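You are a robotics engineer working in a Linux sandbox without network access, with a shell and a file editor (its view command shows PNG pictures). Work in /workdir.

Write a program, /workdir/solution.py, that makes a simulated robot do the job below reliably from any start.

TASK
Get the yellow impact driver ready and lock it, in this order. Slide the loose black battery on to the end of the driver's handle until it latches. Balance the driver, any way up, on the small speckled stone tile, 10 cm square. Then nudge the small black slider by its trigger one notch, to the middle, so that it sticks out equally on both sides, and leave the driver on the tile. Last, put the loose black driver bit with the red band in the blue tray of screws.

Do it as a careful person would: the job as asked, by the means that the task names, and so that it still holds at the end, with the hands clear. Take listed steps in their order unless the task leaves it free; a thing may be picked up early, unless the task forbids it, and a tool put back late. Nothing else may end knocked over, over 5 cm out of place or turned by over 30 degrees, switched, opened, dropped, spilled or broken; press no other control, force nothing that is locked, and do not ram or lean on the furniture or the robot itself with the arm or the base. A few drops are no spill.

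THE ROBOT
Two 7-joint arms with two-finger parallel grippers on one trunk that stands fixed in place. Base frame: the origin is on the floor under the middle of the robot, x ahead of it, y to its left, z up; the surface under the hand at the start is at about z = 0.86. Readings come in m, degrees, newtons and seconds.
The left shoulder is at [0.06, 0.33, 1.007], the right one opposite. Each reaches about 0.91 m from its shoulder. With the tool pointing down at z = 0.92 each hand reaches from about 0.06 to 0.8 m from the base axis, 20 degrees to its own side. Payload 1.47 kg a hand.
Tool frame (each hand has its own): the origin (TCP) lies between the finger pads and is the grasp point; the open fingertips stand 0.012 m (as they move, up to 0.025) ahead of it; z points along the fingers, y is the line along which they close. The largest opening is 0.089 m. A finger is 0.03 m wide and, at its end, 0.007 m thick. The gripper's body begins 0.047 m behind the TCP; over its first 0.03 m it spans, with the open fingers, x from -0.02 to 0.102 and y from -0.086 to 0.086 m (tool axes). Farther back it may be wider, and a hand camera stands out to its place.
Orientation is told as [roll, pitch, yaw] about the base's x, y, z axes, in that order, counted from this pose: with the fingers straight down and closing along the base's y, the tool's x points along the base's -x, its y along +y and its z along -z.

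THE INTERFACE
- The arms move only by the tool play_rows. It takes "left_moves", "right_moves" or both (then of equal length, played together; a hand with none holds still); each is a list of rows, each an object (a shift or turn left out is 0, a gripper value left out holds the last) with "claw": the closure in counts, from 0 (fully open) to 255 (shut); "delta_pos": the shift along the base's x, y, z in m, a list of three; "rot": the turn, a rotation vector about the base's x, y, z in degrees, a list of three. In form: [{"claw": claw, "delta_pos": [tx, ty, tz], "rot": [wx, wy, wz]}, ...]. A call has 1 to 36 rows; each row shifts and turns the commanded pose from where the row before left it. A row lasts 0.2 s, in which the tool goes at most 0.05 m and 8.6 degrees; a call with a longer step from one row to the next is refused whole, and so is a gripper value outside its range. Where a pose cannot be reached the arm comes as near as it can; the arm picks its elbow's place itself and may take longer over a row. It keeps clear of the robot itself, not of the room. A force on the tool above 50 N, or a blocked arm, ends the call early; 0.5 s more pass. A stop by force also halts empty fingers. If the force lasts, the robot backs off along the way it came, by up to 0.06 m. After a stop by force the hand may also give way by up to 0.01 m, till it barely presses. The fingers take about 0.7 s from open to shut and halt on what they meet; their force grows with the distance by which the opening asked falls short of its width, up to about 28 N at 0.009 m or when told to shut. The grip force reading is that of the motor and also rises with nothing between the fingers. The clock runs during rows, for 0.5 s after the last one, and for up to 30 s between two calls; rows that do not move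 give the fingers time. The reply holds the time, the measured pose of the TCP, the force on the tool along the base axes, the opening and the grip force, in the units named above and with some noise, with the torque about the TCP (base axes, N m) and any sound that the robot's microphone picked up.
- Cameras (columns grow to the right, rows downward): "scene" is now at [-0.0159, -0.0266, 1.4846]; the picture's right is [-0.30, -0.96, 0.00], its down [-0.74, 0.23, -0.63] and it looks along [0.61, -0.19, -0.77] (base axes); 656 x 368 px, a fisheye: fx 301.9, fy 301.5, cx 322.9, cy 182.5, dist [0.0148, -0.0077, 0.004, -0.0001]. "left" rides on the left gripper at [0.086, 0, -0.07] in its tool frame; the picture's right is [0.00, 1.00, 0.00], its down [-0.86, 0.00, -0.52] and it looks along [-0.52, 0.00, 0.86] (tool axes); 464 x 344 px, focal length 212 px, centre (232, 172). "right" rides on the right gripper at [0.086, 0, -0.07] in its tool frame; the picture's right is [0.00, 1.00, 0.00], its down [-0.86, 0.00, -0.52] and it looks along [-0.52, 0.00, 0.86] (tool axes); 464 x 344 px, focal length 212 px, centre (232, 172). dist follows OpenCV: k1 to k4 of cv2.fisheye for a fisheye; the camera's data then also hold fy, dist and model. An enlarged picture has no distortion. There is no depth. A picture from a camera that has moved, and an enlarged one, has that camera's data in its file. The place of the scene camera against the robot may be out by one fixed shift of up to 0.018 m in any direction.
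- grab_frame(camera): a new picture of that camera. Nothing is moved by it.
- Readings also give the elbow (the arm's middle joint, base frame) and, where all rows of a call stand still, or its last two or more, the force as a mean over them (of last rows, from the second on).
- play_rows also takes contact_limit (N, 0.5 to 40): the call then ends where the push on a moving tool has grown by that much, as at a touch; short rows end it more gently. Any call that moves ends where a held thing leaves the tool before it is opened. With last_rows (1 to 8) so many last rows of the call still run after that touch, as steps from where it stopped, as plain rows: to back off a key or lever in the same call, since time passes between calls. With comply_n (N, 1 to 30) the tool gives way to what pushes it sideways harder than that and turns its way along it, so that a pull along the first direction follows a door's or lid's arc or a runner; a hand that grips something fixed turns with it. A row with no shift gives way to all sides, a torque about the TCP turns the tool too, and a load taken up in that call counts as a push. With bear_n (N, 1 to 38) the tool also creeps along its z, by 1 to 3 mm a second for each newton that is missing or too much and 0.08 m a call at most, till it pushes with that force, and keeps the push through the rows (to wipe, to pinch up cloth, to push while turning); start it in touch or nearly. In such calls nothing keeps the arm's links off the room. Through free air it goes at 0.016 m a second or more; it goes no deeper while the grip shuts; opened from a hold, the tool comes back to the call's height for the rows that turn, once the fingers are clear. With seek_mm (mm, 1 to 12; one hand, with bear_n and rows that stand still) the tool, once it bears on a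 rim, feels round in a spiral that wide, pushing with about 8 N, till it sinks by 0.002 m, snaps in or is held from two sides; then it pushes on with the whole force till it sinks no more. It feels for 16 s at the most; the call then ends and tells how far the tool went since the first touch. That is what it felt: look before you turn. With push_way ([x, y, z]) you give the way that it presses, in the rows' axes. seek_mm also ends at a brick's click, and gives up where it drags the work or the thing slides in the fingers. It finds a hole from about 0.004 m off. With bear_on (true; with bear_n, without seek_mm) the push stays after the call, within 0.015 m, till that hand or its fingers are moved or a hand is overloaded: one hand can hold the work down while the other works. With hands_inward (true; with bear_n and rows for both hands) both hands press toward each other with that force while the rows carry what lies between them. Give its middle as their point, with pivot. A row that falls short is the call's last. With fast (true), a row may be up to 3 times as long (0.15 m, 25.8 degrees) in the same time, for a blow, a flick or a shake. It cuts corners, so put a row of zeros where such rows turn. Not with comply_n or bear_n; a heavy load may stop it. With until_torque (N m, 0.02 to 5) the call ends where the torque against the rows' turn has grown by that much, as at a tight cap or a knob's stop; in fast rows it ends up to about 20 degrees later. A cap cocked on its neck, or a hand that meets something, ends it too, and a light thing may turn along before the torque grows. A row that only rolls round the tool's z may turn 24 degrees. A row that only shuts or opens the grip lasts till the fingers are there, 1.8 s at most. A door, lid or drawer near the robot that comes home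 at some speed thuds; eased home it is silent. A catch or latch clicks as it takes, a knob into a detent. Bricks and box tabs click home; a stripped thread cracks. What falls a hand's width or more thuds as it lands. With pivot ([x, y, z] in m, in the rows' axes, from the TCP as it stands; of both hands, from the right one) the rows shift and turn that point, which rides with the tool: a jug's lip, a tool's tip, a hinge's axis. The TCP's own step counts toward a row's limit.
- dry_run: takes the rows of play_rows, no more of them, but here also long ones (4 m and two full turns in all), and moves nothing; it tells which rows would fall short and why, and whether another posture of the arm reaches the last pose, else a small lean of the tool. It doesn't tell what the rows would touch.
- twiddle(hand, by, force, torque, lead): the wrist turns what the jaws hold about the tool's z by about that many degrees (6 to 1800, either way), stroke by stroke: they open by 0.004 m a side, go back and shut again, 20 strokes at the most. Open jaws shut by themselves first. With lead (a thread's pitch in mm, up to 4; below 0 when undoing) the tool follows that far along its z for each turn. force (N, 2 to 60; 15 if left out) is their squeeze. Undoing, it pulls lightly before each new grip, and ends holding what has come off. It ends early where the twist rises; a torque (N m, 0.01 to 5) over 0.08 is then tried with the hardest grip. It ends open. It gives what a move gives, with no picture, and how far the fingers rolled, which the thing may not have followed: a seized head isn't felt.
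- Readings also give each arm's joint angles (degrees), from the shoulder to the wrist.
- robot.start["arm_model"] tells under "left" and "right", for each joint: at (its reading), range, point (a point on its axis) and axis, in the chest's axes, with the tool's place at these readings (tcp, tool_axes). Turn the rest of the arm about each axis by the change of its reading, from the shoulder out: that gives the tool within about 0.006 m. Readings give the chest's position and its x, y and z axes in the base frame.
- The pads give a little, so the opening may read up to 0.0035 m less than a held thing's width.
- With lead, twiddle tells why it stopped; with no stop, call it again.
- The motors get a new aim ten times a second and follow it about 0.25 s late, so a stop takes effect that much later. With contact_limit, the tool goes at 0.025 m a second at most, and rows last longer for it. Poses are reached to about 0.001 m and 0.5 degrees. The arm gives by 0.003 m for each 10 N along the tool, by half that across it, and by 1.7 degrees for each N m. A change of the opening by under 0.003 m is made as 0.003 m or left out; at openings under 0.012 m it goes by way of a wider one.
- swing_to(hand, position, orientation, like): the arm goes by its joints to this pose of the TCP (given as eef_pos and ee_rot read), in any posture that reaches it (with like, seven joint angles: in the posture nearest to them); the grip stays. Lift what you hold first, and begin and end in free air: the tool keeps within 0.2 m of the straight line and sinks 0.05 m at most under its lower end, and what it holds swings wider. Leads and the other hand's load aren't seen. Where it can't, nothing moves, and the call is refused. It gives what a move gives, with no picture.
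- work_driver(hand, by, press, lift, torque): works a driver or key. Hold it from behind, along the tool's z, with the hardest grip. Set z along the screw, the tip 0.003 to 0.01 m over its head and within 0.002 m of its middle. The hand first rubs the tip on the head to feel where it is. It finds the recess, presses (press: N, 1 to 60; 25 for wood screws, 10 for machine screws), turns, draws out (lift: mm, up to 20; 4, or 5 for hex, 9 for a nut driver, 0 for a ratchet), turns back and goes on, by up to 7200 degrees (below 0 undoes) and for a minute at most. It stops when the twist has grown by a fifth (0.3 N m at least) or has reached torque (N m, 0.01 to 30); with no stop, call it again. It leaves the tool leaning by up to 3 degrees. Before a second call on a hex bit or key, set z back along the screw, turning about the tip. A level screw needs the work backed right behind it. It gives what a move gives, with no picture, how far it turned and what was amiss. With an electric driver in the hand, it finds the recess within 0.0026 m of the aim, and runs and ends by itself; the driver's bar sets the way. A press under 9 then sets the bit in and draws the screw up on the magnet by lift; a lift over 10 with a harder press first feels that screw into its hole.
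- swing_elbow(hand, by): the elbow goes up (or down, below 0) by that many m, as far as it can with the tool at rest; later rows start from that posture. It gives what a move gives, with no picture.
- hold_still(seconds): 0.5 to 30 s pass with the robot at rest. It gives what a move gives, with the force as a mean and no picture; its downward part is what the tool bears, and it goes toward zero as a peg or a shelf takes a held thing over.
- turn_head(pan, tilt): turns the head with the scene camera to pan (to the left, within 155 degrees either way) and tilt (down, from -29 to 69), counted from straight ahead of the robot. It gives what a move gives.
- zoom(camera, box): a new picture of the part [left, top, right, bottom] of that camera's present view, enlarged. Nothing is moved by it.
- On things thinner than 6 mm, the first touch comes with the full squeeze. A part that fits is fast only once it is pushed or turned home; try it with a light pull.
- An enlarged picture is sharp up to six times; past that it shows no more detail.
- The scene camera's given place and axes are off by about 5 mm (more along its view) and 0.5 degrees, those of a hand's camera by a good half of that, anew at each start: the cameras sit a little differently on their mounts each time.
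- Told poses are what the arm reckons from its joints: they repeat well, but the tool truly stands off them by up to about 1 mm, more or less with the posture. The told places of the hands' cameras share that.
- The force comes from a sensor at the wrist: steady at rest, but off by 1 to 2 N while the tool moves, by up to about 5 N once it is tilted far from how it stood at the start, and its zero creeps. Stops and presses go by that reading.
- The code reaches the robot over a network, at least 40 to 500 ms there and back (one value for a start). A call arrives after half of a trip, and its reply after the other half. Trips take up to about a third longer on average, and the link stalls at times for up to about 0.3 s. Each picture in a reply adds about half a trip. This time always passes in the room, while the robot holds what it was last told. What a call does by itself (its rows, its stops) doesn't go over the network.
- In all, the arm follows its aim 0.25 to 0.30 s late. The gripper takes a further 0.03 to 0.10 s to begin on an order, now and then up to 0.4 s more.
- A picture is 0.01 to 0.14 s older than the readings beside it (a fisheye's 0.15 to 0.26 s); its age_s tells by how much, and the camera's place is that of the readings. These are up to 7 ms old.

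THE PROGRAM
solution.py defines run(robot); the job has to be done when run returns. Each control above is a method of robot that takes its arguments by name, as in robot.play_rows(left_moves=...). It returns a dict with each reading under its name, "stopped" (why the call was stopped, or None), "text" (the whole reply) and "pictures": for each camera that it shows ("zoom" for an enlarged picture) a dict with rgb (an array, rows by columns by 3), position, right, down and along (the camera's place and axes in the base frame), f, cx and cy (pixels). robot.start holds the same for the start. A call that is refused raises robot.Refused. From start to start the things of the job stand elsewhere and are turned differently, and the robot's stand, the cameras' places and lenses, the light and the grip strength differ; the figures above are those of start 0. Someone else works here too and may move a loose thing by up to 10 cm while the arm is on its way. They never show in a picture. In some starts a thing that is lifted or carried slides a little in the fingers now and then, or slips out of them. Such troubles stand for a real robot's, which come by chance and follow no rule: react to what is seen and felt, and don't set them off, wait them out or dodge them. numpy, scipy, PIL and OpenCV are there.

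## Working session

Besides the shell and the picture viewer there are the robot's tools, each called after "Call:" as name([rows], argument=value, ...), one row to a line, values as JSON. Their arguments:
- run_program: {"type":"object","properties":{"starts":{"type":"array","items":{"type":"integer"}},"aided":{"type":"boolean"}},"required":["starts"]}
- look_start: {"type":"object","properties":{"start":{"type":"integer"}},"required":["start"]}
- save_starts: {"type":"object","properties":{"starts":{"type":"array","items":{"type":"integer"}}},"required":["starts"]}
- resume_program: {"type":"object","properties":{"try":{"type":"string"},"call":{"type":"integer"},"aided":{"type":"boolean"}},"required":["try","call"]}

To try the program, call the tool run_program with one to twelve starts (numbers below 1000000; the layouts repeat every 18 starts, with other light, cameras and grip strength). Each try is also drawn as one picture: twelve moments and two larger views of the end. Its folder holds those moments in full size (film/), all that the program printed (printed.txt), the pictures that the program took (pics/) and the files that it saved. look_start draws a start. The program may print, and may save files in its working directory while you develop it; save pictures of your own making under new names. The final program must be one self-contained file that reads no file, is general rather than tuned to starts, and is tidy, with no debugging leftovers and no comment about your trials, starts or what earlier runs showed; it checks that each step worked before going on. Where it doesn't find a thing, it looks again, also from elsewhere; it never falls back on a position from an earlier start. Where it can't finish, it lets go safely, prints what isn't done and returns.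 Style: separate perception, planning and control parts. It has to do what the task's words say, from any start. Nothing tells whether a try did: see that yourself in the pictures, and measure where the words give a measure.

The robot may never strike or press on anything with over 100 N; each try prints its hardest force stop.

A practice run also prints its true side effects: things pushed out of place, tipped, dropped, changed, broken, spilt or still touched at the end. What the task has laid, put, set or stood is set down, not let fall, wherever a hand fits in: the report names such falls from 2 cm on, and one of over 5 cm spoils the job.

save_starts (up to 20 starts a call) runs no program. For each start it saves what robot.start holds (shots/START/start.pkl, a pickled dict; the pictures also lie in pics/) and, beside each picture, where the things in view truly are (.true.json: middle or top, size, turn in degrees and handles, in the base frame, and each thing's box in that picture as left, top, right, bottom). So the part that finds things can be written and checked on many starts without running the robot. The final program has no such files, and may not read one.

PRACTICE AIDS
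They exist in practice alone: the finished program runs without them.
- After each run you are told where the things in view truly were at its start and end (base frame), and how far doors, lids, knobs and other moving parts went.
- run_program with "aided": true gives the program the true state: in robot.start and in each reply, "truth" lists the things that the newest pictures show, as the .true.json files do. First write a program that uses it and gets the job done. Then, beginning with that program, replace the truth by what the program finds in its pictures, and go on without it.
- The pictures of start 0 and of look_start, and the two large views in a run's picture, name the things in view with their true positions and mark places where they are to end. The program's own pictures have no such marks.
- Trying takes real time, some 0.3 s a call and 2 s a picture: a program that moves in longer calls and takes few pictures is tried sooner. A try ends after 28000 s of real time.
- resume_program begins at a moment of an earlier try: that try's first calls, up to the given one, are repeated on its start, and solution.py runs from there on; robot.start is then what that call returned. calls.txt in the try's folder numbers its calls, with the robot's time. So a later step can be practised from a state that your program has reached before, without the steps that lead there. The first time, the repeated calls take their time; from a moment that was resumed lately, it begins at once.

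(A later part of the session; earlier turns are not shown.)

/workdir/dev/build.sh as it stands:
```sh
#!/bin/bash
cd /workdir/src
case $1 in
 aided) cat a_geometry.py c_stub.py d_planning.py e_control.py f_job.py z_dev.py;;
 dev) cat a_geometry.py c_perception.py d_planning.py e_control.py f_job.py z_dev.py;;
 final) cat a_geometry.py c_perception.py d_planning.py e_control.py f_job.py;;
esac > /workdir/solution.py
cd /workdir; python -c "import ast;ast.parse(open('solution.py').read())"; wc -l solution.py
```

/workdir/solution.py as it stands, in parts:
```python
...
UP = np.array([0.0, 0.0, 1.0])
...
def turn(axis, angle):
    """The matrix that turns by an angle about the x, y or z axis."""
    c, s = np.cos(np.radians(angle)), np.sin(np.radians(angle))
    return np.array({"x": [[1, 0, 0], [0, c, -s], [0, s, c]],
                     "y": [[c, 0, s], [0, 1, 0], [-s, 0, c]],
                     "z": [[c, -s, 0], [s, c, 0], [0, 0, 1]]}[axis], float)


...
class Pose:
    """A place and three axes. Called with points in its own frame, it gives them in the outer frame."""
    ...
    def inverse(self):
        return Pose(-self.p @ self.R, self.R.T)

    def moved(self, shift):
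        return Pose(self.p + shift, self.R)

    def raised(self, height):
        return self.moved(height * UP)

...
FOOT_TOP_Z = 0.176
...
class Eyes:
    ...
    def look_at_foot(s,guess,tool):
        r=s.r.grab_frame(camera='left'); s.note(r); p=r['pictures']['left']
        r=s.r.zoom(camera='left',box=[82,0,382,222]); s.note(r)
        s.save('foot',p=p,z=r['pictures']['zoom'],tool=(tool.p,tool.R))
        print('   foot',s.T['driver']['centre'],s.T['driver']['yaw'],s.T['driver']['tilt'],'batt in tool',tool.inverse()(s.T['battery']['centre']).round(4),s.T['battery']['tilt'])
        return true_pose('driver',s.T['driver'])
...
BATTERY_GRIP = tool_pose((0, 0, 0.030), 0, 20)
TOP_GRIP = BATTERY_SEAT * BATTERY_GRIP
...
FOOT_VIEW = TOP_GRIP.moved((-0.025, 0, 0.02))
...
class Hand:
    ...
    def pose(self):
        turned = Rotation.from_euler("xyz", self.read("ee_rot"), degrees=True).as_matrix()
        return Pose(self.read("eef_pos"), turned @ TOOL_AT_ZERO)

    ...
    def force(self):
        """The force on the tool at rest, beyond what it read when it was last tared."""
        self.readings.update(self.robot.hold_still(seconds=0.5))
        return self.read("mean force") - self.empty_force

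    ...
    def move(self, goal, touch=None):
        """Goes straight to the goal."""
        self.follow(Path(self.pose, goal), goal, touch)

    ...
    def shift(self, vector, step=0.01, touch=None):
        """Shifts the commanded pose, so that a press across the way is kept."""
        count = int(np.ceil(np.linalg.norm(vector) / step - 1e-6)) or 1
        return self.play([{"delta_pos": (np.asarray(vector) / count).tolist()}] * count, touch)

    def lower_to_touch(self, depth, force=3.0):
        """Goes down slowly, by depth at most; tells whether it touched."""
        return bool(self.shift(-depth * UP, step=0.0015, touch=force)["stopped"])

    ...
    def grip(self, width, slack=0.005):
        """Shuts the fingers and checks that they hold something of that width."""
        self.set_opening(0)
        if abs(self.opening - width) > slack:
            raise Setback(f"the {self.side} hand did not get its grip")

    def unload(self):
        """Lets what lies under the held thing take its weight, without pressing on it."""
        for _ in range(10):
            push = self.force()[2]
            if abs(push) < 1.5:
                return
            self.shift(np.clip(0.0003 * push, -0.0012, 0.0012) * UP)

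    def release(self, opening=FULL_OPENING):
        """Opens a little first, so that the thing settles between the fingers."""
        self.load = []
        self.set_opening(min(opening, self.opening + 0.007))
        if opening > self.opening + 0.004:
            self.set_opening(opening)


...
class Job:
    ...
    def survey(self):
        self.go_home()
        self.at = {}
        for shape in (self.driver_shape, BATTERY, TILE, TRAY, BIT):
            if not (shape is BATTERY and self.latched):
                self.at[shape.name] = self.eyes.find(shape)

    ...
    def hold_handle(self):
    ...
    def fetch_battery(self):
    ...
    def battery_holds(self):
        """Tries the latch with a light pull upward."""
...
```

Call:
run_program(starts=[5], aided=true)

```text
start 5: the program ran to its end; ended at 339 s after 279 calls; force stops 0; side effects: top driver pack is still touched; picture: runs/015_start5/film.png
truly, at the start (base frame, m): yellow impact driver middle [0.39, -0.1, 0.948], turned 180.0 degrees; black countertop sample middle [0.398, 0.199, 0.87], turned 49.0 degrees; yellow impact driver direction slider middle [0.419, -0.096, 0.918], slid to 0.004 (shut -0.004, open 0.004); driver bit middle [0.26, 0.085, 0.864], turned 129.0 degrees; screw tray middle [0.57, 0.05, 0.877], turned -90.0 degrees; yellow impact driver trigger middle [0.398, -0.1, 0.938], slid to -0.0 (shut 0.0, open 0.008); caulking gun trigger middle [0.375, -0.304, 0.878], turned to -0.0 degrees (shut 0.0, open 20.0); yellow impact driver battery middle [0.315, -0.03, 0.883], turned 180.0 degrees; cabinet screw middle [0.541, 0.099, 0.868], turned -88.0 degrees; caulking gun middle [0.363, -0.363, 0.881], turned 10.0 degrees; cabinet screw middle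 [0.562, 0.097, 0.868], turned -94.0 degrees; cabinet screw middle [0.542, 0.029, 0.868], turned -85.0 degrees; cabinet screw middle [0.582, 0.097, 0.868], turned -96.0 degrees; cabinet screw middle [0.56, 0.029, 0.868], turned -88.0 degrees; tack cloth middle [0.318, 0.396, 0.863], its own corners [[0.39, 0.486, 0.864], [0.234, 0.469, 0.863], [0.248, 0.312, 0.863], [0.404, 0.329, 0.864]], 100% lying open
truly, at the end (base frame, m): yellow impact driver middle [0.394, -0.101, 0.99], turned 179.0 degrees; black countertop sample middle [0.398, 0.199, 0.87], turned 49.0 degrees; yellow impact driver direction slider middle [0.422, -0.098, 0.96], slid to 0.004 (shut -0.004, open 0.004); driver bit middle [0.26, 0.085, 0.864], turned 129.0 degrees; screw tray middle [0.57, 0.05, 0.877], turned -90.0 degrees; yellow impact driver battery middle [0.424, -0.102, 1.102], turned 179.0 degrees; yellow impact driver battery release catch middle [0.365, -0.101, 1.092], slid to -0.0 (shut 0.0, open 0.003); yellow impact driver battery gauge button middle [0.365, -0.083, 1.111], slid to -0.0 (shut 0.0, open 0.003); yellow impact driver trigger middle [0.401, -0.102, 0.981], slid to -0.0 (shut 0.0, open 0.008); cabinet screw middle [0.542, 0.029, 0.868], turned -85.0 degrees; cabinet screw middle [0.56, 0.029, 0.868], turned -88.0 degrees; caulking gun trigger middle [0.375, -0.304, 0.878], turned to -0.0 degrees (shut 0.0, open 20.0); cabinet screw middle [0.541, 0.099, 0.868], turned -88.0 degrees; cabinet screw middle [0.562, 0.097, 0.868], turned -94.0 degrees; cabinet screw middle [0.582, 0.097, 0.868], turned -96.0 degrees; caulking gun middle [0.363, -0.363, 0.881], turned 10.0 degrees
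truly, parts that move: yellow impact driver direction slider slides from -4 (shut) to 4 (open) mm: 4 at the start, 4 to 4 on the way, 4 at the end; yellow impact driver trigger slides from 0 (shut) to 8 (open) mm: -0 at the start, -0 to -0 on the way, -0 at the end; caulking gun trigger turns from 0 (shut) to 20 (open) degrees: -0 at the start, -0 to -0 on the way, -0 at the end; yellow impact driver battery gauge button slides from 0 (shut) to 3 (open) mm: -0 at the start, -0 to -0 on the way, -0 at the end; yellow impact driver battery release catch slides from 0 (shut) to 3 (open) mm: -0 at the start, -0 to -0 on the way, -0 at the end
   in hand ([0.0023, -0.0002, 0.0063], 0) ([0.0019, -0.0006, 0.007], 0)
   foot [0.391, -0.099, 0.948] 179.0 0 batt in tool [0.0021 0.0002 0.0065] 0
   slide (0,) False
   foot [0.39, -0.099, 0.948] 179.0 0 batt in tool [ 0.0021 -0.0002  0.007 ] 0
   slide (0,) False
   foot [0.39, -0.099, 0.948] 179.0 0 batt in tool [ 0.0024 -0.0002  0.0064] 1
   slide (0.002,) False
   foot [0.39, -0.099, 0.948] 179.0 0 batt in tool [0.0018 0.0003 0.0069] 0
   slide (-0.002,) True
The battery is latched.
   in hand ([0.0026, -0.0005, 0.0072], 0) ([0.003, 0.0, 0.0067], 0)
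Setback: the left hand has no free way.
   in hand ([0.0013, -0.0002, 0.0062], 0) ([0.0016, -0.0002, 0.0061], 0)
Setback: the left hand has no free way.
   in hand ([0.0011, 0.0002, 0.0059], 0) ([0.0011, -0.0004, 0.0054], 0)
Setback: the left hand has no free way.
   in hand ([0.0017, -0.0005, 0.0067], 0) ([0.0013, 0.0001, 0.0065], 0)
Setback: the left hand has no free way.
gave up
cpu 30
```

```bash
cd /workdir; sed -E 's/ q\[[^]]*\]//; s/stopped in row.*/STOP/' runs/015_start5/log.txt | awk '/slide_battery/{n++} n==1||n==4' | cut -c1-140 | head -75
```

```text
== slide_battery [0]
  45.5 l n4 p[0.3802, -0.099, 1.0778] h179 F[0.3, 0.0, -3.5] M[-0.02, 0.09, 0.0] w0.0740  
  46.4 l n1 p[0.3804, -0.099, 1.0777] h179 F[0.4, 0.2, -3.4] M[-0.03, 0.1, -0.01] w0.0740  
  49.2 l n15 p[0.3813, -0.099, 1.0658] h179 F[0.0, -0.1, -1.8] M[-0.07, 0.03, -0.04] w0.0740  STOP
  50.1 l n1 p[0.3811, -0.099, 1.0657] h179 F[1.1, 0.4, -1.1] M[-0.01, -0.09, -0.02] w0.0740  
  51.4 l n3 p[0.411, -0.0992, 1.0656] h179 F[-1.2, 1.1, 0.1] M[-0.2, -0.05, -0.04] w0.0740  
  52.3 l n1 p[0.4118, -0.0994, 1.0658] h179 F[-0.4, -0.7, -0.1] M[0.01, -0.02, -0.03] w0.0740  
  53.2 l n1 p[0.4141, -0.0991, 1.066] h179 F[-0.7, 0.8, -1.0] M[-0.04, 0.02, 0.01] w0.0740  
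  54.1 l n1 p[0.4162, -0.0994, 1.0656] h179 F[-1.4, 0.8, -0.4] M[-0.12, -0.05, -0.03] w0.0740  
  55.0 l n1 p[0.419, -0.099, 1.0658] h179 F[-0.7, 0.8, -1.1] M[0.0, 0.01, 0.02] w0.0740  
  55.9 l n1 p[0.4212, -0.0992, 1.0659] h179 F[-0.4, 0.8, -1.6] M[-0.04, 0.05, 0.01] w0.0740  
  56.8 l n1 p[0.4227, -0.0994, 1.0657] h179 F[-1.0, 0.3, -0.1] M[0.07, 0.02, 0.05] w0.0740  
  57.7 l n1 p[0.4249, -0.0994, 1.0656] h179 F[-0.7, -0.1, -0.3] M[-0.19, 0.02, -0.06] w0.0740  
  58.5 l n1 p[0.4256, -0.0993, 1.0656] h179 F[-1.5, 0.1, 0.4] M[-0.1, 0.02, -0.03] w0.0740  
  59.4 l n1 p[0.4289, -0.0995, 1.0657] h179 F[-1.6, 0.1, 0.8] M[-0.08, 0.02, -0.02] w0.0740  
  60.3 l n1 p[0.4307, -0.0995, 1.0659] h179 F[-1.6, 0.2, 0.1] M[-0.13, -0.01, -0.04] w0.0740  
  61.2 l n1 p[0.4326, -0.0995, 1.0655] h179 F[-1.6, 0.4, 0.2] M[-0.16, 0.0, -0.06] w0.0740  
  62.1 l n1 p[0.4329, -0.0991, 1.0657] h179 F[-0.2, 0.5, -2.7] M[-0.09, 0.06, -0.02] w0.0740  
  64.2 l n1 p[0.4331, -0.0998, 1.0672] h179 F[0.2, 0.5, -3.1] M[-0.09, 0.09, -0.02] w0.0740  
  66.2 l n1 p[0.4333, -0.0996, 1.069] h179 F[0.5, 0.4, -3.6] M[-0.07, 0.11, -0.02] w0.0740  
  68.3 l n1 p[0.4325, -0.0996, 1.0696] h179 F[0.4, -0.1, -3.6] M[0.0, 0.09, 0.0] w0.0740  
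  70.4 l n1 p[0.4327, -0.0996, 1.0712] h179 F[-0.1, -0.1, -3.9] M[0.0, 0.01, 0.01] w0.0740  
  72.4 l n1 p[0.4331, -0.0992, 1.0848] h179 F[0.4, -0.2, -3.8] M[0.01, 0.09, 0.01] w0.0740  
  73.5 l n1 p[0.4456, -0.0998, 1.0873] h179 F[0.6, 0.1, -3.6] M[-0.03, 0.12, 0.0] w0.0740  
== slide_battery [-0.002]
 139.2 l n4 p[0.379, -0.0965, 1.0785] h179 F[0.3, 0.4, -3.6] M[-0.08, 0.08, -0.02] w0.0740  
 140.1 l n1 p[0.3801, -0.0971, 1.0775] h179 F[0.4, 0.2, -3.1] M[-0.05, 0.12, -0.01] w0.0740  
 142.9 l n15 p[0.3806, -0.0968, 1.0658] h179 F[-0.1, 0.1, -1.5] M[-0.05, -0.01, 0.01] w0.0740  STOP
 143.8 l n1 p[0.3802, -0.0967, 1.0658] h179 F[1.0, -0.1, -0.3] M[-0.02, -0.04, -0.01] w0.0740  
 145.1 l n3 p[0.4106, -0.0974, 1.0658] h179 F[-0.2, 0.7, 0.8] M[-0.01, 0.1, -0.01] w0.0740  
 146.0 l n1 p[0.4111, -0.0976, 1.0658] h179 F[-1.5, 0.6, 0.6] M[0.04, -0.03, 0.03] w0.0740  
 146.9 l n1 p[0.4134, -0.0975, 1.0658] h179 F[-1.7, 0.6, 1.8] M[0.08, 0.12, 0.02] w0.0740  
 147.8 l n1 p[0.4155, -0.0977, 1.0657] h179 F[-1.5, 0.1, 2.0] M[0.08, 0.24, 0.02] w0.0740  
 148.7 l n1 p[0.4175, -0.0975, 1.0657] h179 F[-1.2, 0.0, 0.4] M[0.0, 0.11, 0.0] w0.0740  
 149.6 l n1 p[0.4195, -0.0975, 1.0657] h179 F[-1.1, -0.1, -0.1] M[0.01, 0.0, 0.0] w0.0740  
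 150.5 l n1 p[0.4207, -0.0986, 1.0662] h179 F[-1.2, -1.9, 0.6] M[-0.25, 0.11, 0.03] w0.0740 ['heard: snap'] 
 151.4 l n1 p[0.4206, -0.0987, 1.0662] h179 F[-1.1, -1.6, -0.8] M[-0.22, 0.09, -0.01] w0.0740  
 153.4 l n1 p[0.4206, -0.0988, 1.0662] h179 F[-0.9, -2.0, -2.3] M[-0.3, 0.04, 0.01] w0.0740  
 155.5 l n1 p[0.4206, -0.0987, 1.0662] h179 F[-0.8, -2.0, -3.5] M[-0.34, 0.03, -0.05] w0.0740  
 157.5 l n1 p[0.4207, -0.0989, 1.0662] h179 F[-1.9, -2.3, -5.2] M[-0.46, -0.06, 0.05] w0.0740  
 159.6 l n1 p[0.4204, -0.0986, 1.0663] h179 F[-0.9, -2.7, -7.2] M[-0.43, -0.07, 0.01] w0.0740  
 162.8 l n1 p[0.4208, -0.0987, 1.0662] h179 F[-1.9, -2.4, -5.8] M[-0.32, 0.02, 0.12] w0.0740  
 164.9 l n1 p[0.4205, -0.0987, 1.0663] h179 F[-1.3, -2.1, -4.6] M[-0.43, -0.01, 0.02] w0.0740  
 167.0 l n1 p[0.4208, -0.0988, 1.0662] h179 F[-2.1, -2.1, -2.4] M[-0.29, 0.08, 0.05] w0.0740  
 169.0 l n1 p[0.4208, -0.0988, 1.0662] h179 F[-2.2, -2.0, -2.1] M[-0.23, 0.09, 0.02] w0.0740  
 171.1 l n1 p[0.4205, -0.0988, 1.0663] h179 F[-1.7, -1.7, -1.0] M[-0.33, 0.01, 0.07] w0.0740  
 174.2 l n1 p[0.4202, -0.0988, 1.0665] h179 F[0.4, 0.0, 1.0] M[-0.01, 0.11, 0.0] w0.0803  
 175.3 l n1 p[0.4202, -0.0989, 1.0664] h179 F[0.4, 0.0, 0.9] M[-0.02, 0.11, 0.0] w0.0884  
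 176.2 l n1 p[0.3996, -0.0971, 1.0648] h179 F[0.3, 0.4, 0.3] M[-0.08, 0.06, -0.02] w0.0884  
== take ['left', 'driver', '', 0.074]
 178.2 l n1 p[0.4195, -0.0996, 1.0668] h179 F[0.1, 0.3, 1.1] M[-0.06, 0.08, -0.02] w0.0884  
 181.4 l n1 p[0.4196, -0.0996, 1.067] h179 F[0.8, 0.3, 3.9] M[0.05, 0.16, 0.02] w0.0740  
 182.5 r n1 p[0.4307, -0.0999, 0.9769] h-90 F[-0.9, 1.4, -1.0] M[0.06, 0.03, -0.05] w0.0548  
 183.8 r n1 p[0.4307, -0.0999, 0.9769] h-90 F[-0.8, 1.3, -1.0] M[0.06, 0.03, -0.05] w0.0888  
 185.8 r n3 p[0.4295, -0.1831, 1.026] h269 F[-0.7, 1.1, -1.2] M[0.1, 0.03, -0.03] w0.0888  
 187.1 r n3 p[0.429, -0.2115, 1.1166] h269 F[-0.5, 1.1, -1.3] M[0.11, 0.03, -0.01] w0.0888  
== balance_driver []
== lift ['left', np.float64(0.04200000000000004), 14.0]
 189.6 l n3 p[0.4196, -0.1002, 1.1083] h179 F[0.3, 0.1, -13.2] M[-0.05, 0.14, -0.01] w0.0740  
!! the left hand has no free way
run g balance_driver travel
== let_go []
== set_down ['left', '']
 194.4 l n2 p[0.4191, -0.099, 1.0784] h179 F[0.5, 0.0, -13.1] M[0.0, 0.19, 0.01] w0.0740  
 197.3 l n14 p[0.4187, -0.0989, 1.0671] h179 F[0.3, 0.4, -10.1] M[0.06, 0.15, -0.01] w0.0740  STOP
 199.3 l n1 p[0.419, -0.099, 1.0669] h179 F[0.3, 0.1, -8.7] M[0.05, 0.23, -0.01] w0.0740  
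 201.4 l n1 p[0.4189, -0.0998, 1.067] h179 F[0.9, 1.0, -6.3] M[0.18, 0.22, -0.01] w0.0740  
 203.5 l n1 p[0.4188, -0.0989, 1.0671] h179 F[0.7, 0.8, -3.1] M[0.16, 0.32, -0.02] w0.0740  
 205.5 l n1 p[0.4185, -0.0992, 1.0671] h179 F[1.8, 1.4, 1.9] M[0.15, 0.3, -0.05] w0.0740  
 207.6 l n1 p[0.4186, -0.0988, 1.0671] h179 F[2.3, 0.8, 2.1] M[0.03, 0.26, -0.06] w0.0740  
 211.5 l n1 p[0.4178, -0.0988, 1.0649] h179 F[0.3, 0.4, 0.7] M[-0.07, 0.09, -0.01] w0.0803  
 212.6 l n1 p[0.4179, -0.0988, 1.0648] h179 F[0.6, 0.4, 1.0] M[-0.08, 0.14, -0.02] w0.0884  
 213.7 l n2 p[0.4189, -0.0999, 1.1204] h179 F[0.6, 0.0, 0.5] M[-0.02, 0.13, 0.0] w0.0884  
 214.8 r n2 p[0.427, -0.2768, 1.1604] h269 F[-0.4, 1.1, -1.3] M[0.12, 0.04, 0.01] w0.0888  
== survey []
```

```bash
cd /workdir; sed -E 's/ q\[[^]]*\]//' runs/015_start5/log.txt | grep -A4 slide_battery | grep -E "stopped|==" | cut -c1-90
cat > dev/exp1.py <<'EOF'

def attempt(J,run,side,press,yaw=0,pitch=0):
    hand,driver=J.left,J.at['driver']; rear=-driver.R[:,0]
    hand.move(driver*FOOT_VIEW)
    start=driver*Pose((run,side,0.012+FOOT_TOP_Z),turn('z',yaw)@turn('y',pitch))*BATTERY_GRIP
    hand.move(start); hand.move(start)
    hand.lower_to_touch(0.022,2.5)
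    x0=driver.inverse()(hand.pose.p).round(4)
    if press is None: hand.shift(0.0015*UP)
    else:
        for i in range(6):
            f=hand.force()[2]+4
            if abs(f-press)<0.8: break
            hand.shift(0.0005*(f-press)*UP)
    hand.shift((run-0.008)*rear); heard=None
    while (hand.pose.p-driver.p)@rear<0.006:
        r=hand.shift(0.002*rear)
        if 'heard' in r['text']: heard=driver.inverse()(hand.pose.p).round(4); break
    f=hand.force().round(1)
    ok=J.battery_holds()
    print('ATT run',run,'side',side,'press',press,yaw,pitch,'x0',x0,'F',f,'heard',heard,'holds',ok)
    if ok:
        fs=[]
        for i in range(26):
            r=hand.shift(0.002*rear); f=round(float((np.array(r['left_contact_force'])-hand.empty_force)@-rear),1); fs.append(f)
            if 'heard' in r['text']: fs.append(r['text'].split('heard')[1][:10])
            if i>3 and f<2: break
            if f>30: break
        print('    push',fs)
        if f>2: raise SystemExit
    hand.move(hand.pose.raised(0.015))
    J.at['driver']=J.eyes.look_at_foot(driver,hand.pose)
def run(robot):
    J=Job(robot); robot.turn_head(pan=0,tilt=54); J.survey(); J.hold_handle(); J.fetch_battery()
    J.at['driver']=J.eyes.look_at_foot(J.at['driver'],J.left.pose)
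    try:
        for a in [(0.03,0,8),(0.036,0,8),(0.055,0.005,3),(0.055,0.004,3),(0.055,0.003,3),(0.055,0,None),(0.055,0,2),(0.055,-0.003,3),(0.055,0,3,4),(0.055,0,3,0,4)]:
            attempt(J,*a)
    except SystemExit: pass
EOF
cat dev/exp1.py >> solution.py
```

```text
== slide_battery [0]
  49.2 l n15 p[0.3813, -0.099, 1.0658] h179 F[0.0, -0.1, -1.8] M[-0.07, 0.03, -0.04] w0.07
== slide_battery [0]
  79.5 l n15 p[0.3803, -0.099, 1.0657] h179 F[0.8, -0.2, -1.3] M[-0.07, 0.01, 0.01] w0.074
== slide_battery [0.002]
 113.1 l n15 p[0.3809, -0.1006, 1.0658] h179 F[0.4, -0.5, -2.5] M[0.05, -0.02, 0.0] w0.074
== slide_battery [-0.002]
 142.9 l n15 p[0.3806, -0.0968, 1.0658] h179 F[-0.1, 0.1, -1.5] M[-0.05, -0.01, 0.01] w0.0
```

Call:
run_program(starts=[5], aided=true)

```text
start 5: the program ran to its end; ended at 109 s after 102 calls; force stops 0; side effects: top driver is still touched; top driver trigger is still touched; top driver pack is still touched; picture: runs/016_start5/film.png
truly, at the start (base frame, m): yellow impact driver middle [0.39, -0.1, 0.948], turned 180.0 degrees; black countertop sample middle [0.398, 0.199, 0.87], turned 49.0 degrees; yellow impact driver direction slider middle [0.419, -0.096, 0.918], slid to 0.004 (shut -0.004, open 0.004); driver bit middle [0.26, 0.085, 0.864], turned 129.0 degrees; screw tray middle [0.57, 0.05, 0.877], turned -90.0 degrees; yellow impact driver trigger middle [0.398, -0.1, 0.938], slid to -0.0 (shut 0.0, open 0.008); caulking gun trigger middle [0.375, -0.304, 0.878], turned to -0.0 degrees (shut 0.0, open 20.0); yellow impact driver battery middle [0.315, -0.03, 0.883], turned 180.0 degrees; cabinet screw middle [0.541, 0.099, 0.868], turned -88.0 degrees; caulking gun middle [0.363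, -0.363, 0.881], turned 10.0 degrees; cabinet screw middle [0.562, 0.097, 0.868], turned -94.0 degrees; cabinet screw middle [0.542, 0.029, 0.868], turned -85.0 degrees; cabinet screw middle [0.582, 0.097, 0.868], turned -96.0 degrees; cabinet screw middle [0.56, 0.029, 0.868], turned -88.0 degrees; tack cloth middle [0.318, 0.396, 0.863], its own corners [[0.39, 0.486, 0.864], [0.234, 0.469, 0.863], [0.248, 0.312, 0.863], [0.404, 0.329, 0.864]], 100% lying open
truly, at the end (base frame, m): yellow impact driver middle [0.4, -0.104, 0.957], turned 178.0 degrees; black countertop sample middle [0.398, 0.199, 0.87], turned 49.0 degrees; yellow impact driver direction slider middle [0.425, -0.1, 0.924], slid to 0.004 (shut -0.004, open 0.004); driver bit middle [0.26, 0.085, 0.864], turned 129.0 degrees; screw tray middle [0.57, 0.05, 0.877], turned -90.0 degrees; yellow impact driver battery middle [0.445, -0.107, 1.064], turned 178.0 degrees; yellow impact driver trigger middle [0.406, -0.104, 0.947], slid to -0.0 (shut 0.0, open 0.008); yellow impact driver battery gauge button middle [0.388, -0.087, 1.081], slid to -0.0 (shut 0.0, open 0.003); yellow impact driver battery release catch middle [0.385, -0.105, 1.062], slid to -0.0 (shut 0.0, open 0.003); cabinet screw middle [0.542, 0.029, 0.868], turned -85.0 degrees; caulking gun trigger middle [0.375, -0.304, 0.878], turned to -0.0 degrees (shut 0.0, open 20.0); cabinet screw middle [0.541, 0.099, 0.868], turned -88.0 degrees; cabinet screw middle [0.562, 0.097, 0.868], turned -94.0 degrees; cabinet screw middle [0.582, 0.097, 0.868], turned -96.0 degrees; shipping label middle [0.688, 0.02, 0.88], turned -90.0 degrees; caulking gun middle [0.363, -0.363, 0.881], turned 10.0 degrees
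truly, parts that move: yellow impact driver direction slider slides from -4 (shut) to 4 (open) mm: 4 at the start, 4 to 4 on the way, 4 at the end; yellow impact driver trigger slides from 0 (shut) to 8 (open) mm: -0 at the start, -0 to -0 on the way, -0 at the end; caulking gun trigger turns from 0 (shut) to 20 (open) degrees: -0 at the start, -0 to -0 on the way, -0 at the end; yellow impact driver battery gauge button slides from 0 (shut) to 3 (open) mm: -0 at the start, -0 to -0 on the way, -0 at the end; yellow impact driver battery release catch slides from 0 (shut) to 3 (open) mm: -0 at the start, -0 to -0 on the way, -0 at the end
   in hand ([0.0031, -0.0001, 0.0066], 0) ([0.0053, -0.0004, 0.0133], 2)
   foot [0.391, -0.099, 0.948] 179.0 0 batt in tool [ 0.0087 -0.0003  0.019 ] 5
ATT run 0.03 side 0 press 8 0 0 x0 [ 0.0301 -0.0004  0.2199] F [-12.6   2.2   5.2] heard [-0.0028  0.0017  0.2199] holds True
    push [13.0, 13.8, 15.7, 17.4, 19.1, 20.3, 21.6, 21.8, 22.9, 23.9, 25.3, 25.6, 26.3, 26.9, 26.5, 27.2, 27.7, 28.4, 29.1, 29.3, 30.2]
```

```bash
cd /workdir; sed -E 's/ q\[[^]]*\]//; s/stopped in row.*/STOP/' runs/016_start5/log.txt | sed -n '/== take/,$p' | cut -c1-140 | head -34
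```

```text
== take ['left', 'battery', '', 0.074]
  29.9 l n2 p[0.3156, -0.0301, 0.8901] h180 F[0.4, 0.4, 1.1] M[-0.07, 0.12, -0.01] w0.0888  
  32.7 l n1 p[0.3156, -0.0299, 0.8903] h180 F[-0.7, 1.5, 4.1] M[0.15, 0.32, -0.01] w0.0740  
== lift ['left', 0.025, 4.0]
  34.1 l n2 p[0.3153, -0.0294, 0.9155] h180 F[0.1, 0.4, -3.7] M[-0.06, 0.04, -0.01] w0.0740  
  37.0 l n3 p[0.282, -0.0079, 0.9355] h180 F[0.2, 0.1, -3.6] M[-0.03, 0.05, 0.0] w0.0740  
  41.6 l n18 p[0.4457, -0.0998, 1.0858] h180 F[0.0, 0.1, -3.6] M[-0.04, 0.0, 0.0] w0.0740  
  43.0 l n1 p[0.445, -0.0993, 1.0856] h179 F[0.3, 0.4, -3.5] M[-0.07, 0.08, -0.02] w0.0740  
  44.4 l n3 p[0.3894, -0.1, 1.08] h179 F[-0.2, 0.2, -0.7] M[-0.22, 0.09, -0.05] w0.0740  
  45.3 l n1 p[0.3899, -0.0997, 1.0798] h179 F[-1.9, -0.7, 3.1] M[-0.33, 0.11, -0.08] w0.0740  
  46.5 l n15 p[0.3904, -0.0986, 1.0799] h179 F[-0.1, -0.6, -0.5] M[-0.17, 0.06, -0.02] w0.0740  STOP
  48.6 l n1 p[0.391, -0.0991, 1.0799] h179 F[-0.1, 1.1, 3.0] M[-0.18, 0.12, -0.05] w0.0740  
  50.6 l n1 p[0.3911, -0.0991, 1.0799] h179 F[-0.5, 1.5, 5.1] M[-0.05, 0.1, 0.02] w0.0740  
  53.1 l n3 p[0.4092, -0.1009, 1.0814] h179 F[-5.5, 0.8, 7.3] M[0.04, 0.48, 0.03] w0.0740  
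  54.0 l n1 p[0.4117, -0.1004, 1.0809] h179 F[-5.0, 0.9, 7.4] M[-0.08, 0.5, -0.05] w0.0740  
  54.9 l n1 p[0.4133, -0.1003, 1.0808] h179 F[-4.8, 0.3, 6.8] M[0.08, 0.49, 0.07] w0.0740  
  55.8 l n1 p[0.4162, -0.1006, 1.0807] h179 F[-3.9, 0.7, 5.7] M[-0.06, 0.46, -0.03] w0.0740  
  56.7 l n1 p[0.4185, -0.1004, 1.0804] h179 F[-2.7, 0.2, 5.5] M[-0.03, 0.32, -0.02] w0.0740  
  57.6 l n1 p[0.4214, -0.0998, 1.0808] h179 F[-2.3, 0.6, 6.5] M[-0.05, 0.29, -0.01] w0.0740  
  58.5 l n1 p[0.4222, -0.1, 1.0806] h179 F[-4.5, 1.5, 5.6] M[-0.05, 0.38, -0.02] w0.0740  
  59.3 l n1 p[0.4225, -0.1005, 1.0806] h179 F[-6.2, 1.6, 6.0] M[0.0, 0.41, 0.0] w0.0740  
  60.2 l n1 p[0.4227, -0.1011, 1.0803] h179 F[-9.3, 1.9, 5.9] M[0.03, 0.51, 0.01] w0.0740  
  61.1 l n1 p[0.4233, -0.1013, 1.0799] h179 F[-12.5, 2.8, 6.4] M[0.12, 0.58, 0.01] w0.0740 ['heard: snap'] 
  63.2 l n1 p[0.4238, -0.1015, 1.08] h179 F[-12.5, 2.6, 4.5] M[0.12, 0.49, -0.02] w0.0740  
  65.3 l n1 p[0.4236, -0.1011, 1.0799] h179 F[-11.4, 1.6, 2.7] M[-0.06, 0.35, -0.02] w0.0740  
  67.3 l n1 p[0.4237, -0.1013, 1.0799] h179 F[-11.2, 1.4, 1.9] M[0.13, 0.4, -0.04] w0.0740  
  69.4 l n1 p[0.4238, -0.1014, 1.0799] h179 F[-10.1, 0.8, 0.0] M[-0.13, 0.39, -0.02] w0.0740  
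  71.5 l n1 p[0.424, -0.1015, 1.0799] h179 F[-10.5, 1.1, -1.1] M[-0.22, 0.27, -0.02] w0.0740  
  73.5 l n1 p[0.4243, -0.1013, 1.0799] h179 F[-10.1, 0.6, -3.2] M[-0.17, 0.4, -0.09] w0.0740  
  75.6 l n1 p[0.4245, -0.1013, 1.0799] h179 F[-10.0, 0.4, -4.8] M[-0.28, 0.3, -0.07] w0.0740  
  77.7 l n1 p[0.4243, -0.1013, 1.0798] h179 F[-8.6, -0.5, -6.4] M[-0.31, 0.2, -0.05] w0.0740  
  80.9 l n1 p[0.4246, -0.1014, 1.0798] h179 F[-10.1, 0.5, -4.4] M[-0.21, 0.3, -0.04] w0.0740  
  82.9 l n1 p[0.4242, -0.1014, 1.0797] h179 F[-9.1, -0.1, -3.6] M[-0.15, 0.31, -0.02] w0.0740  
  85.0 l n1 p[0.4244, -0.1015, 1.0798] h179 F[-9.9, 0.1, -2.1] M[-0.08, 0.37, 0.01] w0.0740  
```

```bash
cd /workdir; dev/build.sh aided; cat > dev/exp1.py <<'EOF'

def reseat(J):
    hand,driver=J.left,J.at['driver']
    hand.move(driver*TOP_GRIP.moved((0.02,0,0.025))); hand.lower_to_touch(0.035,2.5)
    slid=driver.inverse()(hand.pose.p)[2]-0.206
    if slid>0.003:
        hand.unload(); load=hand.load; hand.release(0.08); hand.move(driver*TOP_GRIP.moved((0.02,0,0))); hand.grip(0.074); hand.load=load
    print('reseat',round(slid,4)); hand.move(hand.pose.raised(0.012))
def attempt(J,run,side,press,yaw=0,pitch=0):
    hand,driver=J.left,J.at['driver']; rear=-driver.R[:,0]
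    start=driver*Pose((run,side,0.012+FOOT_TOP_Z),turn('z',yaw)@turn('y',pitch))*BATTERY_GRIP
    hand.move(start); hand.move(start)
    hand.lower_to_touch(0.022,2.5)
    x0=driver.inverse()(hand.pose.p).round(4)
    hand.shift((run-0.011)*rear)
    for i in range(8):
        f=hand.force()[2]+4
        if abs(f-press)<0.6: break
        hand.shift(np.clip(0.0005*(f-press),-0.002,0.002)*UP)
    heard=None; fs=[]
    while (hand.pose.p-driver.p)@rear<0.007:
        r=hand.shift(0.002*rear); f=np.array(r['left_contact_force'])-hand.empty_force; fs.append((round(float(f@-rear),1),round(float(f[2]+4),1)))
        if 'heard' in r['text']: heard=driver.inverse()(hand.pose.p).round(4); break
        if f@-rear>16: break
    f=hand.force().round(1)
    print('ATT side',side,'press',press,'x0',x0,'F',f,'heard',heard,fs[-5:])
    if heard is not None: raise SystemExit
    hand.move(hand.pose.raised(0.018))
def run(robot):
    J=Job(robot); robot.turn_head(pan=0,tilt=54); J.survey(); J.hold_handle(); J.fetch_battery()
    J.at['driver']=J.eyes.look_at_foot(J.at['driver'],J.left.pose)
    reseat(J)
    pan=robot.start['head pan, tilt'][0]
    L=[(0.03,0,p) for p in (1,2,3,4,5,7,10)] if pan<0 else [(0.03,s*(1 if pan>10 else -1),10) for s in (0.008,0.006,0.005,0.004,0.003,0.002,0)]
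    try:
        for a in L: attempt(J,*a)
    except SystemExit: pass
EOF
cat dev/exp1.py >> solution.py
```

```text
1044 solution.py
```

Call:
run_program(starts=[5,6,7,13], aided=true)

```text
start 5: the program ran to its end; ended at 118 s after 101 calls; force stops 0; side effects: top driver is still touched; top driver pack is still touched; picture: runs/017_start5/film.png
truly, at the start (base frame, m): yellow impact driver middle [0.39, -0.1, 0.948], turned 180.0 degrees; black countertop sample middle [0.398, 0.199, 0.87], turned 49.0 degrees; yellow impact driver direction slider middle [0.419, -0.096, 0.918], slid to 0.004 (shut -0.004, open 0.004); driver bit middle [0.26, 0.085, 0.864], turned 129.0 degrees; screw tray middle [0.57, 0.05, 0.877], turned -90.0 degrees; yellow impact driver trigger middle [0.398, -0.1, 0.938], slid to -0.0 (shut 0.0, open 0.008); caulking gun trigger middle [0.375, -0.304, 0.878], turned to -0.0 degrees (shut 0.0, open 20.0); yellow impact driver battery middle [0.315, -0.03, 0.883], turned 180.0 degrees; cabinet screw middle [0.541, 0.099, 0.868], turned -88.0 degrees; caulking gun middle [0.363, -0.363, 0.881], turned 10.0 degrees; cabinet screw middle [0.562, 0.097, 0.868], turned -94.0 degrees; cabinet screw middle [0.542, 0.029, 0.868], turned -85.0 degrees; cabinet screw middle [0.582, 0.097, 0.868], turned -96.0 degrees; cabinet screw middle [0.56, 0.029, 0.868], turned -88.0 degrees; tack cloth middle [0.318, 0.396, 0.863], its own corners [[0.39, 0.486, 0.864], [0.234, 0.469, 0.863], [0.248, 0.312, 0.863], [0.404, 0.329, 0.864]], 100% lying open
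truly, at the end (base frame, m): yellow impact driver middle [0.391, -0.1, 0.948], turned 179.0 degrees; black countertop sample middle [0.398, 0.199, 0.87], turned 49.0 degrees; yellow impact driver direction slider middle [0.42, -0.096, 0.918], slid to 0.004 (shut -0.004, open 0.004); driver bit middle [0.26, 0.085, 0.864], turned 129.0 degrees; screw tray middle [0.57, 0.05, 0.877], turned -90.0 degrees; yellow impact driver battery middle [0.421, -0.101, 1.059], turned 179.0 degrees; yellow impact driver trigger middle [0.398, -0.1, 0.938], slid to -0.0 (shut 0.0, open 0.008); yellow impact driver battery release catch middle [0.361, -0.1, 1.049], slid to -0.0 (shut 0.0, open 0.003); yellow impact driver battery gauge button middle [0.361, -0.082, 1.068], slid to -0.0 (shut 0.0, open 0.003); cabinet screw middle [0.542, 0.029, 0.868], turned -85.0 degrees; cabinet screw middle [0.56, 0.029, 0.868], turned -88.0 degrees; caulking gun trigger middle [0.375, -0.304, 0.878], turned to -0.0 degrees (shut 0.0, open 20.0); cabinet screw middle [0.541, 0.099, 0.868], turned -88.0 degrees; cabinet screw middle [0.562, 0.097, 0.868], turned -94.0 degrees; cabinet screw middle [0.582, 0.097, 0.868], turned -96.0 degrees; shipping label middle [0.688, 0.02, 0.88], turned -90.0 degrees
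truly, parts that move: yellow impact driver direction slider slides from -4 (shut) to 4 (open) mm: 4 at the start, 4 to 4 on the way, 4 at the end; yellow impact driver trigger slides from 0 (shut) to 8 (open) mm: -0 at the start, -0 to -0 on the way, -0 at the end; caulking gun trigger turns from 0 (shut) to 20 (open) degrees: -0 at the start, -0 to -0 on the way, -0 at the end; yellow impact driver battery gauge button slides from 0 (shut) to 3 (open) mm: -0 at the start, -0 to -0 on the way, -0 at the end; yellow impact driver battery release catch slides from 0 (shut) to 3 (open) mm: -0 at the start, -0 to -0 on the way, -0 at the end
   in hand ([0.003, -0.0001, 0.0071], 0) ([0.0033, 0.0002, 0.0073], 0)
   foot [0.391, -0.1, 0.948] 179.0 0 batt in tool [ 0.0062 -0.0004  0.0126] 3
reseat 0.0065
ATT side 0 press 1 x0 [ 0.0299 -0.0004  0.2064] F [-0.8 -0.5 -3.3] heard None [(1.0, 0.9), (0.8, 0.9), (0.6, 0.7), (0.7, 1.0), (0.9, 0.6)]
ATT side 0 press 2 x0 [0.0297 0.0003 0.2063] F [-1.5 -0.6 -0.5] heard None [(1.6, 2.6), (2.1, 3.5), (1.8, 4.0), (1.6, 3.2), (2.2, 3.8)]
ATT side 0 press 3 x0 [0.0293 0.0005 0.2066] F [-1.2  0.2  0.1] heard [-0.0009 -0.0004  0.2066] [(1.9, 3.3), (1.8, 3.7), (2.0, 3.1), (2.0, 3.2), (1.4, 3.7)]

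start 6: the program ran to its end; ended at 163 s after 128 calls; force stops 0; side effects: top driver is still touched; top driver pack is still touched; picture: runs/017_start6/film.png
truly, at the start (base frame, m): yellow impact driver middle [0.39, -0.1, 0.948], turned 180.0 degrees; black countertop sample middle [0.422, 0.228, 0.87], turned 104.0 degrees; yellow impact driver direction slider middle [0.419, -0.096, 0.918], slid to 0.004 (shut -0.004, open 0.004); driver bit middle [0.39, 0.074, 0.864], turned 115.0 degrees; screw tray middle [0.57, 0.05, 0.877], turned -90.0 degrees; yellow impact driver trigger middle [0.398, -0.1, 0.938], slid to -0.0 (shut 0.0, open 0.008); yellow impact driver battery middle [0.315, -0.03, 0.883], turned 180.0 degrees; yellow impact driver battery gauge button middle [0.256, -0.012, 0.892], slid to -0.0 (shut 0.0, open 0.003); caulking gun trigger middle [0.375, -0.304, 0.878], turned to -0.0 degrees (shut 0.0, open 20.0); caulking gun middle [0.363, -0.363, 0.881], turned 10.0 degrees; cabinet screw middle [0.541, 0.099, 0.868], turned -88.0 degrees; cabinet screw middle [0.542, 0.029, 0.868], turned -85.0 degrees; cabinet screw middle [0.562, 0.097, 0.868], turned -94.0 degrees; cabinet screw middle [0.56, 0.029, 0.868], turned -88.0 degrees; cabinet screw middle [0.582, 0.097, 0.868], turned -96.0 degrees
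truly, at the end (base frame, m): yellow impact driver middle [0.391, -0.1, 0.948], turned 179.0 degrees; black countertop sample middle [0.422, 0.228, 0.87], turned 104.0 degrees; yellow impact driver direction slider middle [0.42, -0.096, 0.918], slid to 0.004 (shut -0.004, open 0.004); driver bit middle [0.39, 0.074, 0.864], turned 115.0 degrees; screw tray middle [0.57, 0.05, 0.877], turned -90.0 degrees; yellow impact driver battery middle [0.421, -0.101, 1.059], turned 179.0 degrees; yellow impact driver trigger middle [0.398, -0.1, 0.938], slid to -0.0 (shut 0.0, open 0.008); yellow impact driver battery release catch middle [0.361, -0.1, 1.049], slid to -0.0 (shut 0.0, open 0.003); yellow impact driver battery gauge button middle [0.362, -0.082, 1.068], slid to -0.0 (shut 0.0, open 0.003); cabinet screw middle [0.542, 0.029, 0.868], turned -85.0 degrees; caulking gun trigger middle [0.375, -0.304, 0.878], turned to -0.0 degrees (shut 0.0, open 20.0); cabinet screw middle [0.541, 0.099, 0.868], turned -88.0 degrees; cabinet screw middle [0.562, 0.097, 0.868], turned -94.0 degrees; cabinet screw middle [0.582, 0.097, 0.868], turned -96.0 degrees; shipping label middle [0.688, 0.02, 0.88], turned -90.0 degrees; caulking gun middle [0.363, -0.363, 0.881], turned 10.0 degrees
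truly, parts that move: yellow impact driver direction slider slides from -4 (shut) to 4 (open) mm: 4 at the start, 4 to 4 on the way, 4 at the end; yellow impact driver trigger slides from 0 (shut) to 8 (open) mm: -0 at the start, -0 to -0 on the way, -0 at the end; yellow impact driver battery gauge button slides from 0 (shut) to 3 (open) mm: -0 at the start, -0 to -0 on the way, -0 at the end; caulking gun trigger turns from 0 (shut) to 20 (open) degrees: -0 at the start, -0 to -0 on the way, -0 at the end; yellow impact driver battery release catch slides from 0 (shut) to 3 (open) mm: -0 at the start, -0 to -0 on the way, -0 at the end
   in hand ([0.0024, -0.0001, 0.0066], 0) ([0.0024, 0.0006, 0.006], 0)
   foot [0.391, -0.1, 0.948] 179.0 0 batt in tool [0.0052 0.0003 0.011 ] 1
reseat 0.0048
ATT side 0 press 1 x0 [2.98e-02 2.00e-04 2.05e-01] F [-0.   0.2 -3. ] heard None [(0.4, 0.5), (0.7, 0.5), (0.5, 0.6), (0.6, 0.8), (0.4, 0.9)]
ATT side 0 press 2 x0 [0.0298 0.     0.2051] F [-1.   0.2 -3. ] heard None [(0.7, 0.4), (0.9, 1.0), (0.8, 0.8), (1.0, 1.2), (0.9, 1.1)]
ATT side 0 press 3 x0 [0.0299 0.     0.2048] F [-1.4  0.3 -0.4] heard None [(1.6, 3.3), (1.6, 3.7), (1.8, 3.6), (1.6, 3.9), (2.0, 3.8)]
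ATT side 0 press 4 x0 [0.029  0.0007 0.205 ] F [-0.9 -0.   0.3] heard [-0.001   0.0012  0.2052] [(0.8, 3.0), (1.2, 3.0), (0.6, 3.6), (1.3, 3.6), (1.9, 4.4)]

start 7: the program ran to its end; ended at 77 s after 64 calls; force stops 0; side effects: top driver is still touched; top driver pack is still touched; picture: runs/017_start7/film.png
truly, at the start (base frame, m): yellow impact driver middle [0.39, -0.1, 0.948], turned 180.0 degrees; black countertop sample middle [0.395, 0.24, 0.87], turned -72.0 degrees; yellow impact driver direction slider middle [0.419, -0.096, 0.918], slid to 0.004 (shut -0.004, open 0.004); driver bit middle [0.259, 0.206, 0.864], turned 134.0 degrees; screw tray middle [0.57, 0.05, 0.877], turned -90.0 degrees; yellow impact driver trigger middle [0.398, -0.1, 0.938], slid to -0.0 (shut 0.0, open 0.008); yellow impact driver battery middle [0.315, -0.03, 0.883], turned -180.0 degrees; caulking gun trigger middle [0.375, -0.304, 0.878], turned to -0.0 degrees (shut 0.0, open 20.0); cabinet screw middle [0.541, 0.099, 0.868], turned -88.0 degrees; caulking gun middle [0.363, -0.362, 0.881], turned 10.0 degrees; cabinet screw middle [0.562, 0.097, 0.868], turned -94.0 degrees; cabinet screw middle [0.542, 0.029, 0.868], turned -85.0 degrees; cabinet screw middle [0.582, 0.097, 0.868], turned -96.0 degrees; cabinet screw middle [0.56, 0.03, 0.868], turned -88.0 degrees
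truly, at the end (base frame, m): yellow impact driver middle [0.39, -0.098, 0.948], turned 179.0 degrees; black countertop sample middle [0.395, 0.24, 0.87], turned -72.0 degrees; yellow impact driver direction slider middle [0.42, -0.095, 0.918], slid to 0.004 (shut -0.004, open 0.004); driver bit middle [0.259, 0.206, 0.864], turned 134.0 degrees; screw tray middle [0.57, 0.05, 0.877], turned -90.0 degrees; yellow impact driver battery middle [0.42, -0.096, 1.059], turned 178.0 degrees; yellow impact driver trigger middle [0.398, -0.098, 0.939], slid to -0.0 (shut 0.0, open 0.008); yellow impact driver battery release catch middle [0.361, -0.094, 1.049], slid to -0.0 (shut 0.0, open 0.003); yellow impact driver battery gauge button middle [0.361, -0.076, 1.068], slid to -0.0 (shut 0.0, open 0.003); cabinet screw middle [0.542, 0.029, 0.868], turned -85.0 degrees; cabinet screw middle [0.56, 0.03, 0.868], turned -88.0 degrees; caulking gun trigger middle [0.375, -0.304, 0.878], turned to -0.0 degrees (shut 0.0, open 20.0); cabinet screw middle [0.541, 0.099, 0.868], turned -88.0 degrees; cabinet screw middle [0.562, 0.097, 0.868], turned -94.0 degrees; cabinet screw middle [0.582, 0.097, 0.868], turned -96.0 degrees; shipping label middle [0.688, 0.02, 0.88], turned -90.0 degrees
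truly, parts that move: yellow impact driver direction slider slides from -4 (shut) to 4 (open) mm: 4 at the start, 4 to 4 on the way, 4 at the end; yellow impact driver trigger slides from 0 (shut) to 8 (open) mm: -0 at the start, -0 to -0 on the way, -0 at the end; caulking gun trigger turns from 0 (shut) to 20 (open) degrees: -0 at the start, -0 to -0 on the way, -0 at the end; yellow impact driver battery gauge button slides from 0 (shut) to 3 (open) mm: -0 at the start, -0 to -0 on the way, -0 at the end; yellow impact driver battery release catch slides from 0 (shut) to 3 (open) mm: -0 at the start, -0 to -0 on the way, -0 at the end
   in hand ([0.003, -0.0004, 0.0066], 0) ([0.0029, 0.0002, 0.0067], 0)
   foot [0.39, -0.1, 0.948] 179.0 0 batt in tool [ 0.0034 -0.      0.0064] 0
reseat 0.0047
ATT side -0.008 press 10 x0 [ 0.0292 -0.0074  0.2069] F [-2.3 -3.4  4.7] heard [-0.0009 -0.005   0.2065] [(5.0, 9.8), (4.2, 9.4), (4.4, 9.8), (4.6, 10.1), (2.1, 8.5)]

start 13: the program crashed; ended at 130 s after 110 calls; force stops 0; side effects: top driver is still touched; top driver pack is still touched; picture: runs/017_start13/film.png
truly, at the start (base frame, m): yellow impact driver middle [0.39, -0.1, 0.948], turned 180.0 degrees; black countertop sample middle [0.291, 0.086, 0.87], turned 90.0 degrees; yellow impact driver direction slider middle [0.419, -0.096, 0.918], slid to 0.004 (shut -0.004, open 0.004); driver bit middle [0.407, 0.202, 0.864], turned 126.0 degrees; screw tray middle [0.57, 0.05, 0.877], turned -90.0 degrees; yellow impact driver trigger middle [0.398, -0.1, 0.938], slid to -0.0 (shut 0.0, open 0.008); caulking gun trigger middle [0.375, -0.304, 0.878], turned to -0.0 degrees (shut 0.0, open 20.0); yellow impact driver battery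 middle [0.315, -0.03, 0.883], turned 180.0 degrees; caulking gun middle [0.363, -0.363, 0.881], turned 10.0 degrees
truly, at the end (base frame, m): yellow impact driver middle [0.39, -0.099, 0.948], turned 179.0 degrees; black countertop sample middle [0.291, 0.086, 0.87], turned 90.0 degrees; yellow impact driver direction slider middle [0.419, -0.096, 0.918], slid to 0.004 (shut -0.004, open 0.004); driver bit middle [0.407, 0.202, 0.864], turned 126.0 degrees; screw tray middle [0.57, 0.05, 0.877], turned -90.0 degrees; yellow impact driver battery middle [0.433, -0.105, 1.071], turned 179.0 degrees; yellow impact driver trigger middle [0.397, -0.099, 0.938], slid to -0.0 (shut 0.0, open 0.008); yellow impact driver battery release catch middle [0.373, -0.104, 1.062], slid to -0.0 (shut 0.0, open 0.003); yellow impact driver battery gauge button middle [0.374, -0.086, 1.081], slid to -0.0 (shut 0.0, open 0.003); cabinet screw middle [0.542, 0.029, 0.868], turned -85.0 degrees; caulking gun trigger middle [0.375, -0.304, 0.878], turned to -0.0 degrees (shut 0.0, open 20.0); cabinet screw middle [0.541, 0.099, 0.868], turned -88.0 degrees; cabinet screw middle [0.562, 0.097, 0.868], turned -94.0 degrees; cabinet screw middle [0.582, 0.097, 0.868], turned -96.0 degrees; shipping label middle [0.688, 0.02, 0.88], turned -90.0 degrees; caulking gun middle [0.363, -0.363, 0.881], turned 10.0 degrees
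truly, parts that move: yellow impact driver direction slider slides from -4 (shut) to 4 (open) mm: 4 at the start, 4 to 4 on the way, 4 at the end; yellow impact driver trigger slides from 0 (shut) to 8 (open) mm: -0 at the start, -0 to -0 on the way, -0 at the end; caulking gun trigger turns from 0 (shut) to 20 (open) degrees: -0 at the start, -0 to -0 on the way, -0 at the end; yellow impact driver battery gauge button slides from 0 (shut) to 3 (open) mm: -0 at the start, -0 to -0 on the way, -0 at the end; yellow impact driver battery release catch slides from 0 (shut) to 3 (open) mm: -0 at the start, -0 to -0 on the way, -0 at the end
   in hand ([0.0027, -0.0002, 0.0073], 0) ([0.0027, 0.0006, 0.0069], 0)
   foot [0.391, -0.099, 0.948] 179.0 0 batt in tool [0.0035 0.0002 0.0072] 0
reseat 0.0008
ATT side 0.008 press 10 x0 [0.0293 0.0076 0.2071] F [-4.5  1.7  4.9] heard None [(5.6, 8.4), (5.5, 8.2), (3.4, 8.4), (4.1, 8.5), (4.4, 8.5)]
ATT side 0.006 press 10 x0 [0.0292 0.0066 0.2065] F [-3.9  0.4  5.6] heard None [(4.4, 9.8), (4.2, 9.4), (4.2, 9.1), (4.0, 9.6), (3.7, 9.2)]
ATT side 0.005 press 10 x0 [0.0299 0.0056 0.2068] F [-3.6 -0.6  4.7] heard None [(4.0, 9.2), (4.1, 10.2), (2.9, 8.7), (4.5, 10.4), (3.9, 8.7)]
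Traceback (most recent call last):
  File "solution.py", line 1080, in run
    for a in L: attempt(J,*a)
                ~~~~~~~^^^^^^
  File "solution.py", line 1072, in attempt
    hand.move(hand.pose.raised(0.018))
    ~~~~~~~~~^^^^^^^^^^^^^^^^^^^^^^^^^
  File "solution.py", line 628, in move
    self.follow(Path(self.pose, goal), goal, touch)
    ~~~~~~~~~~~^^^^^^^^^^^^^^^^^^^^^^^^^^^^^^^^^^^^
  File "solution.py", line 624, in follow
    raise Setback(f"the {self.side} hand fell short")
<run_path>.Setback: the left hand fell short
```

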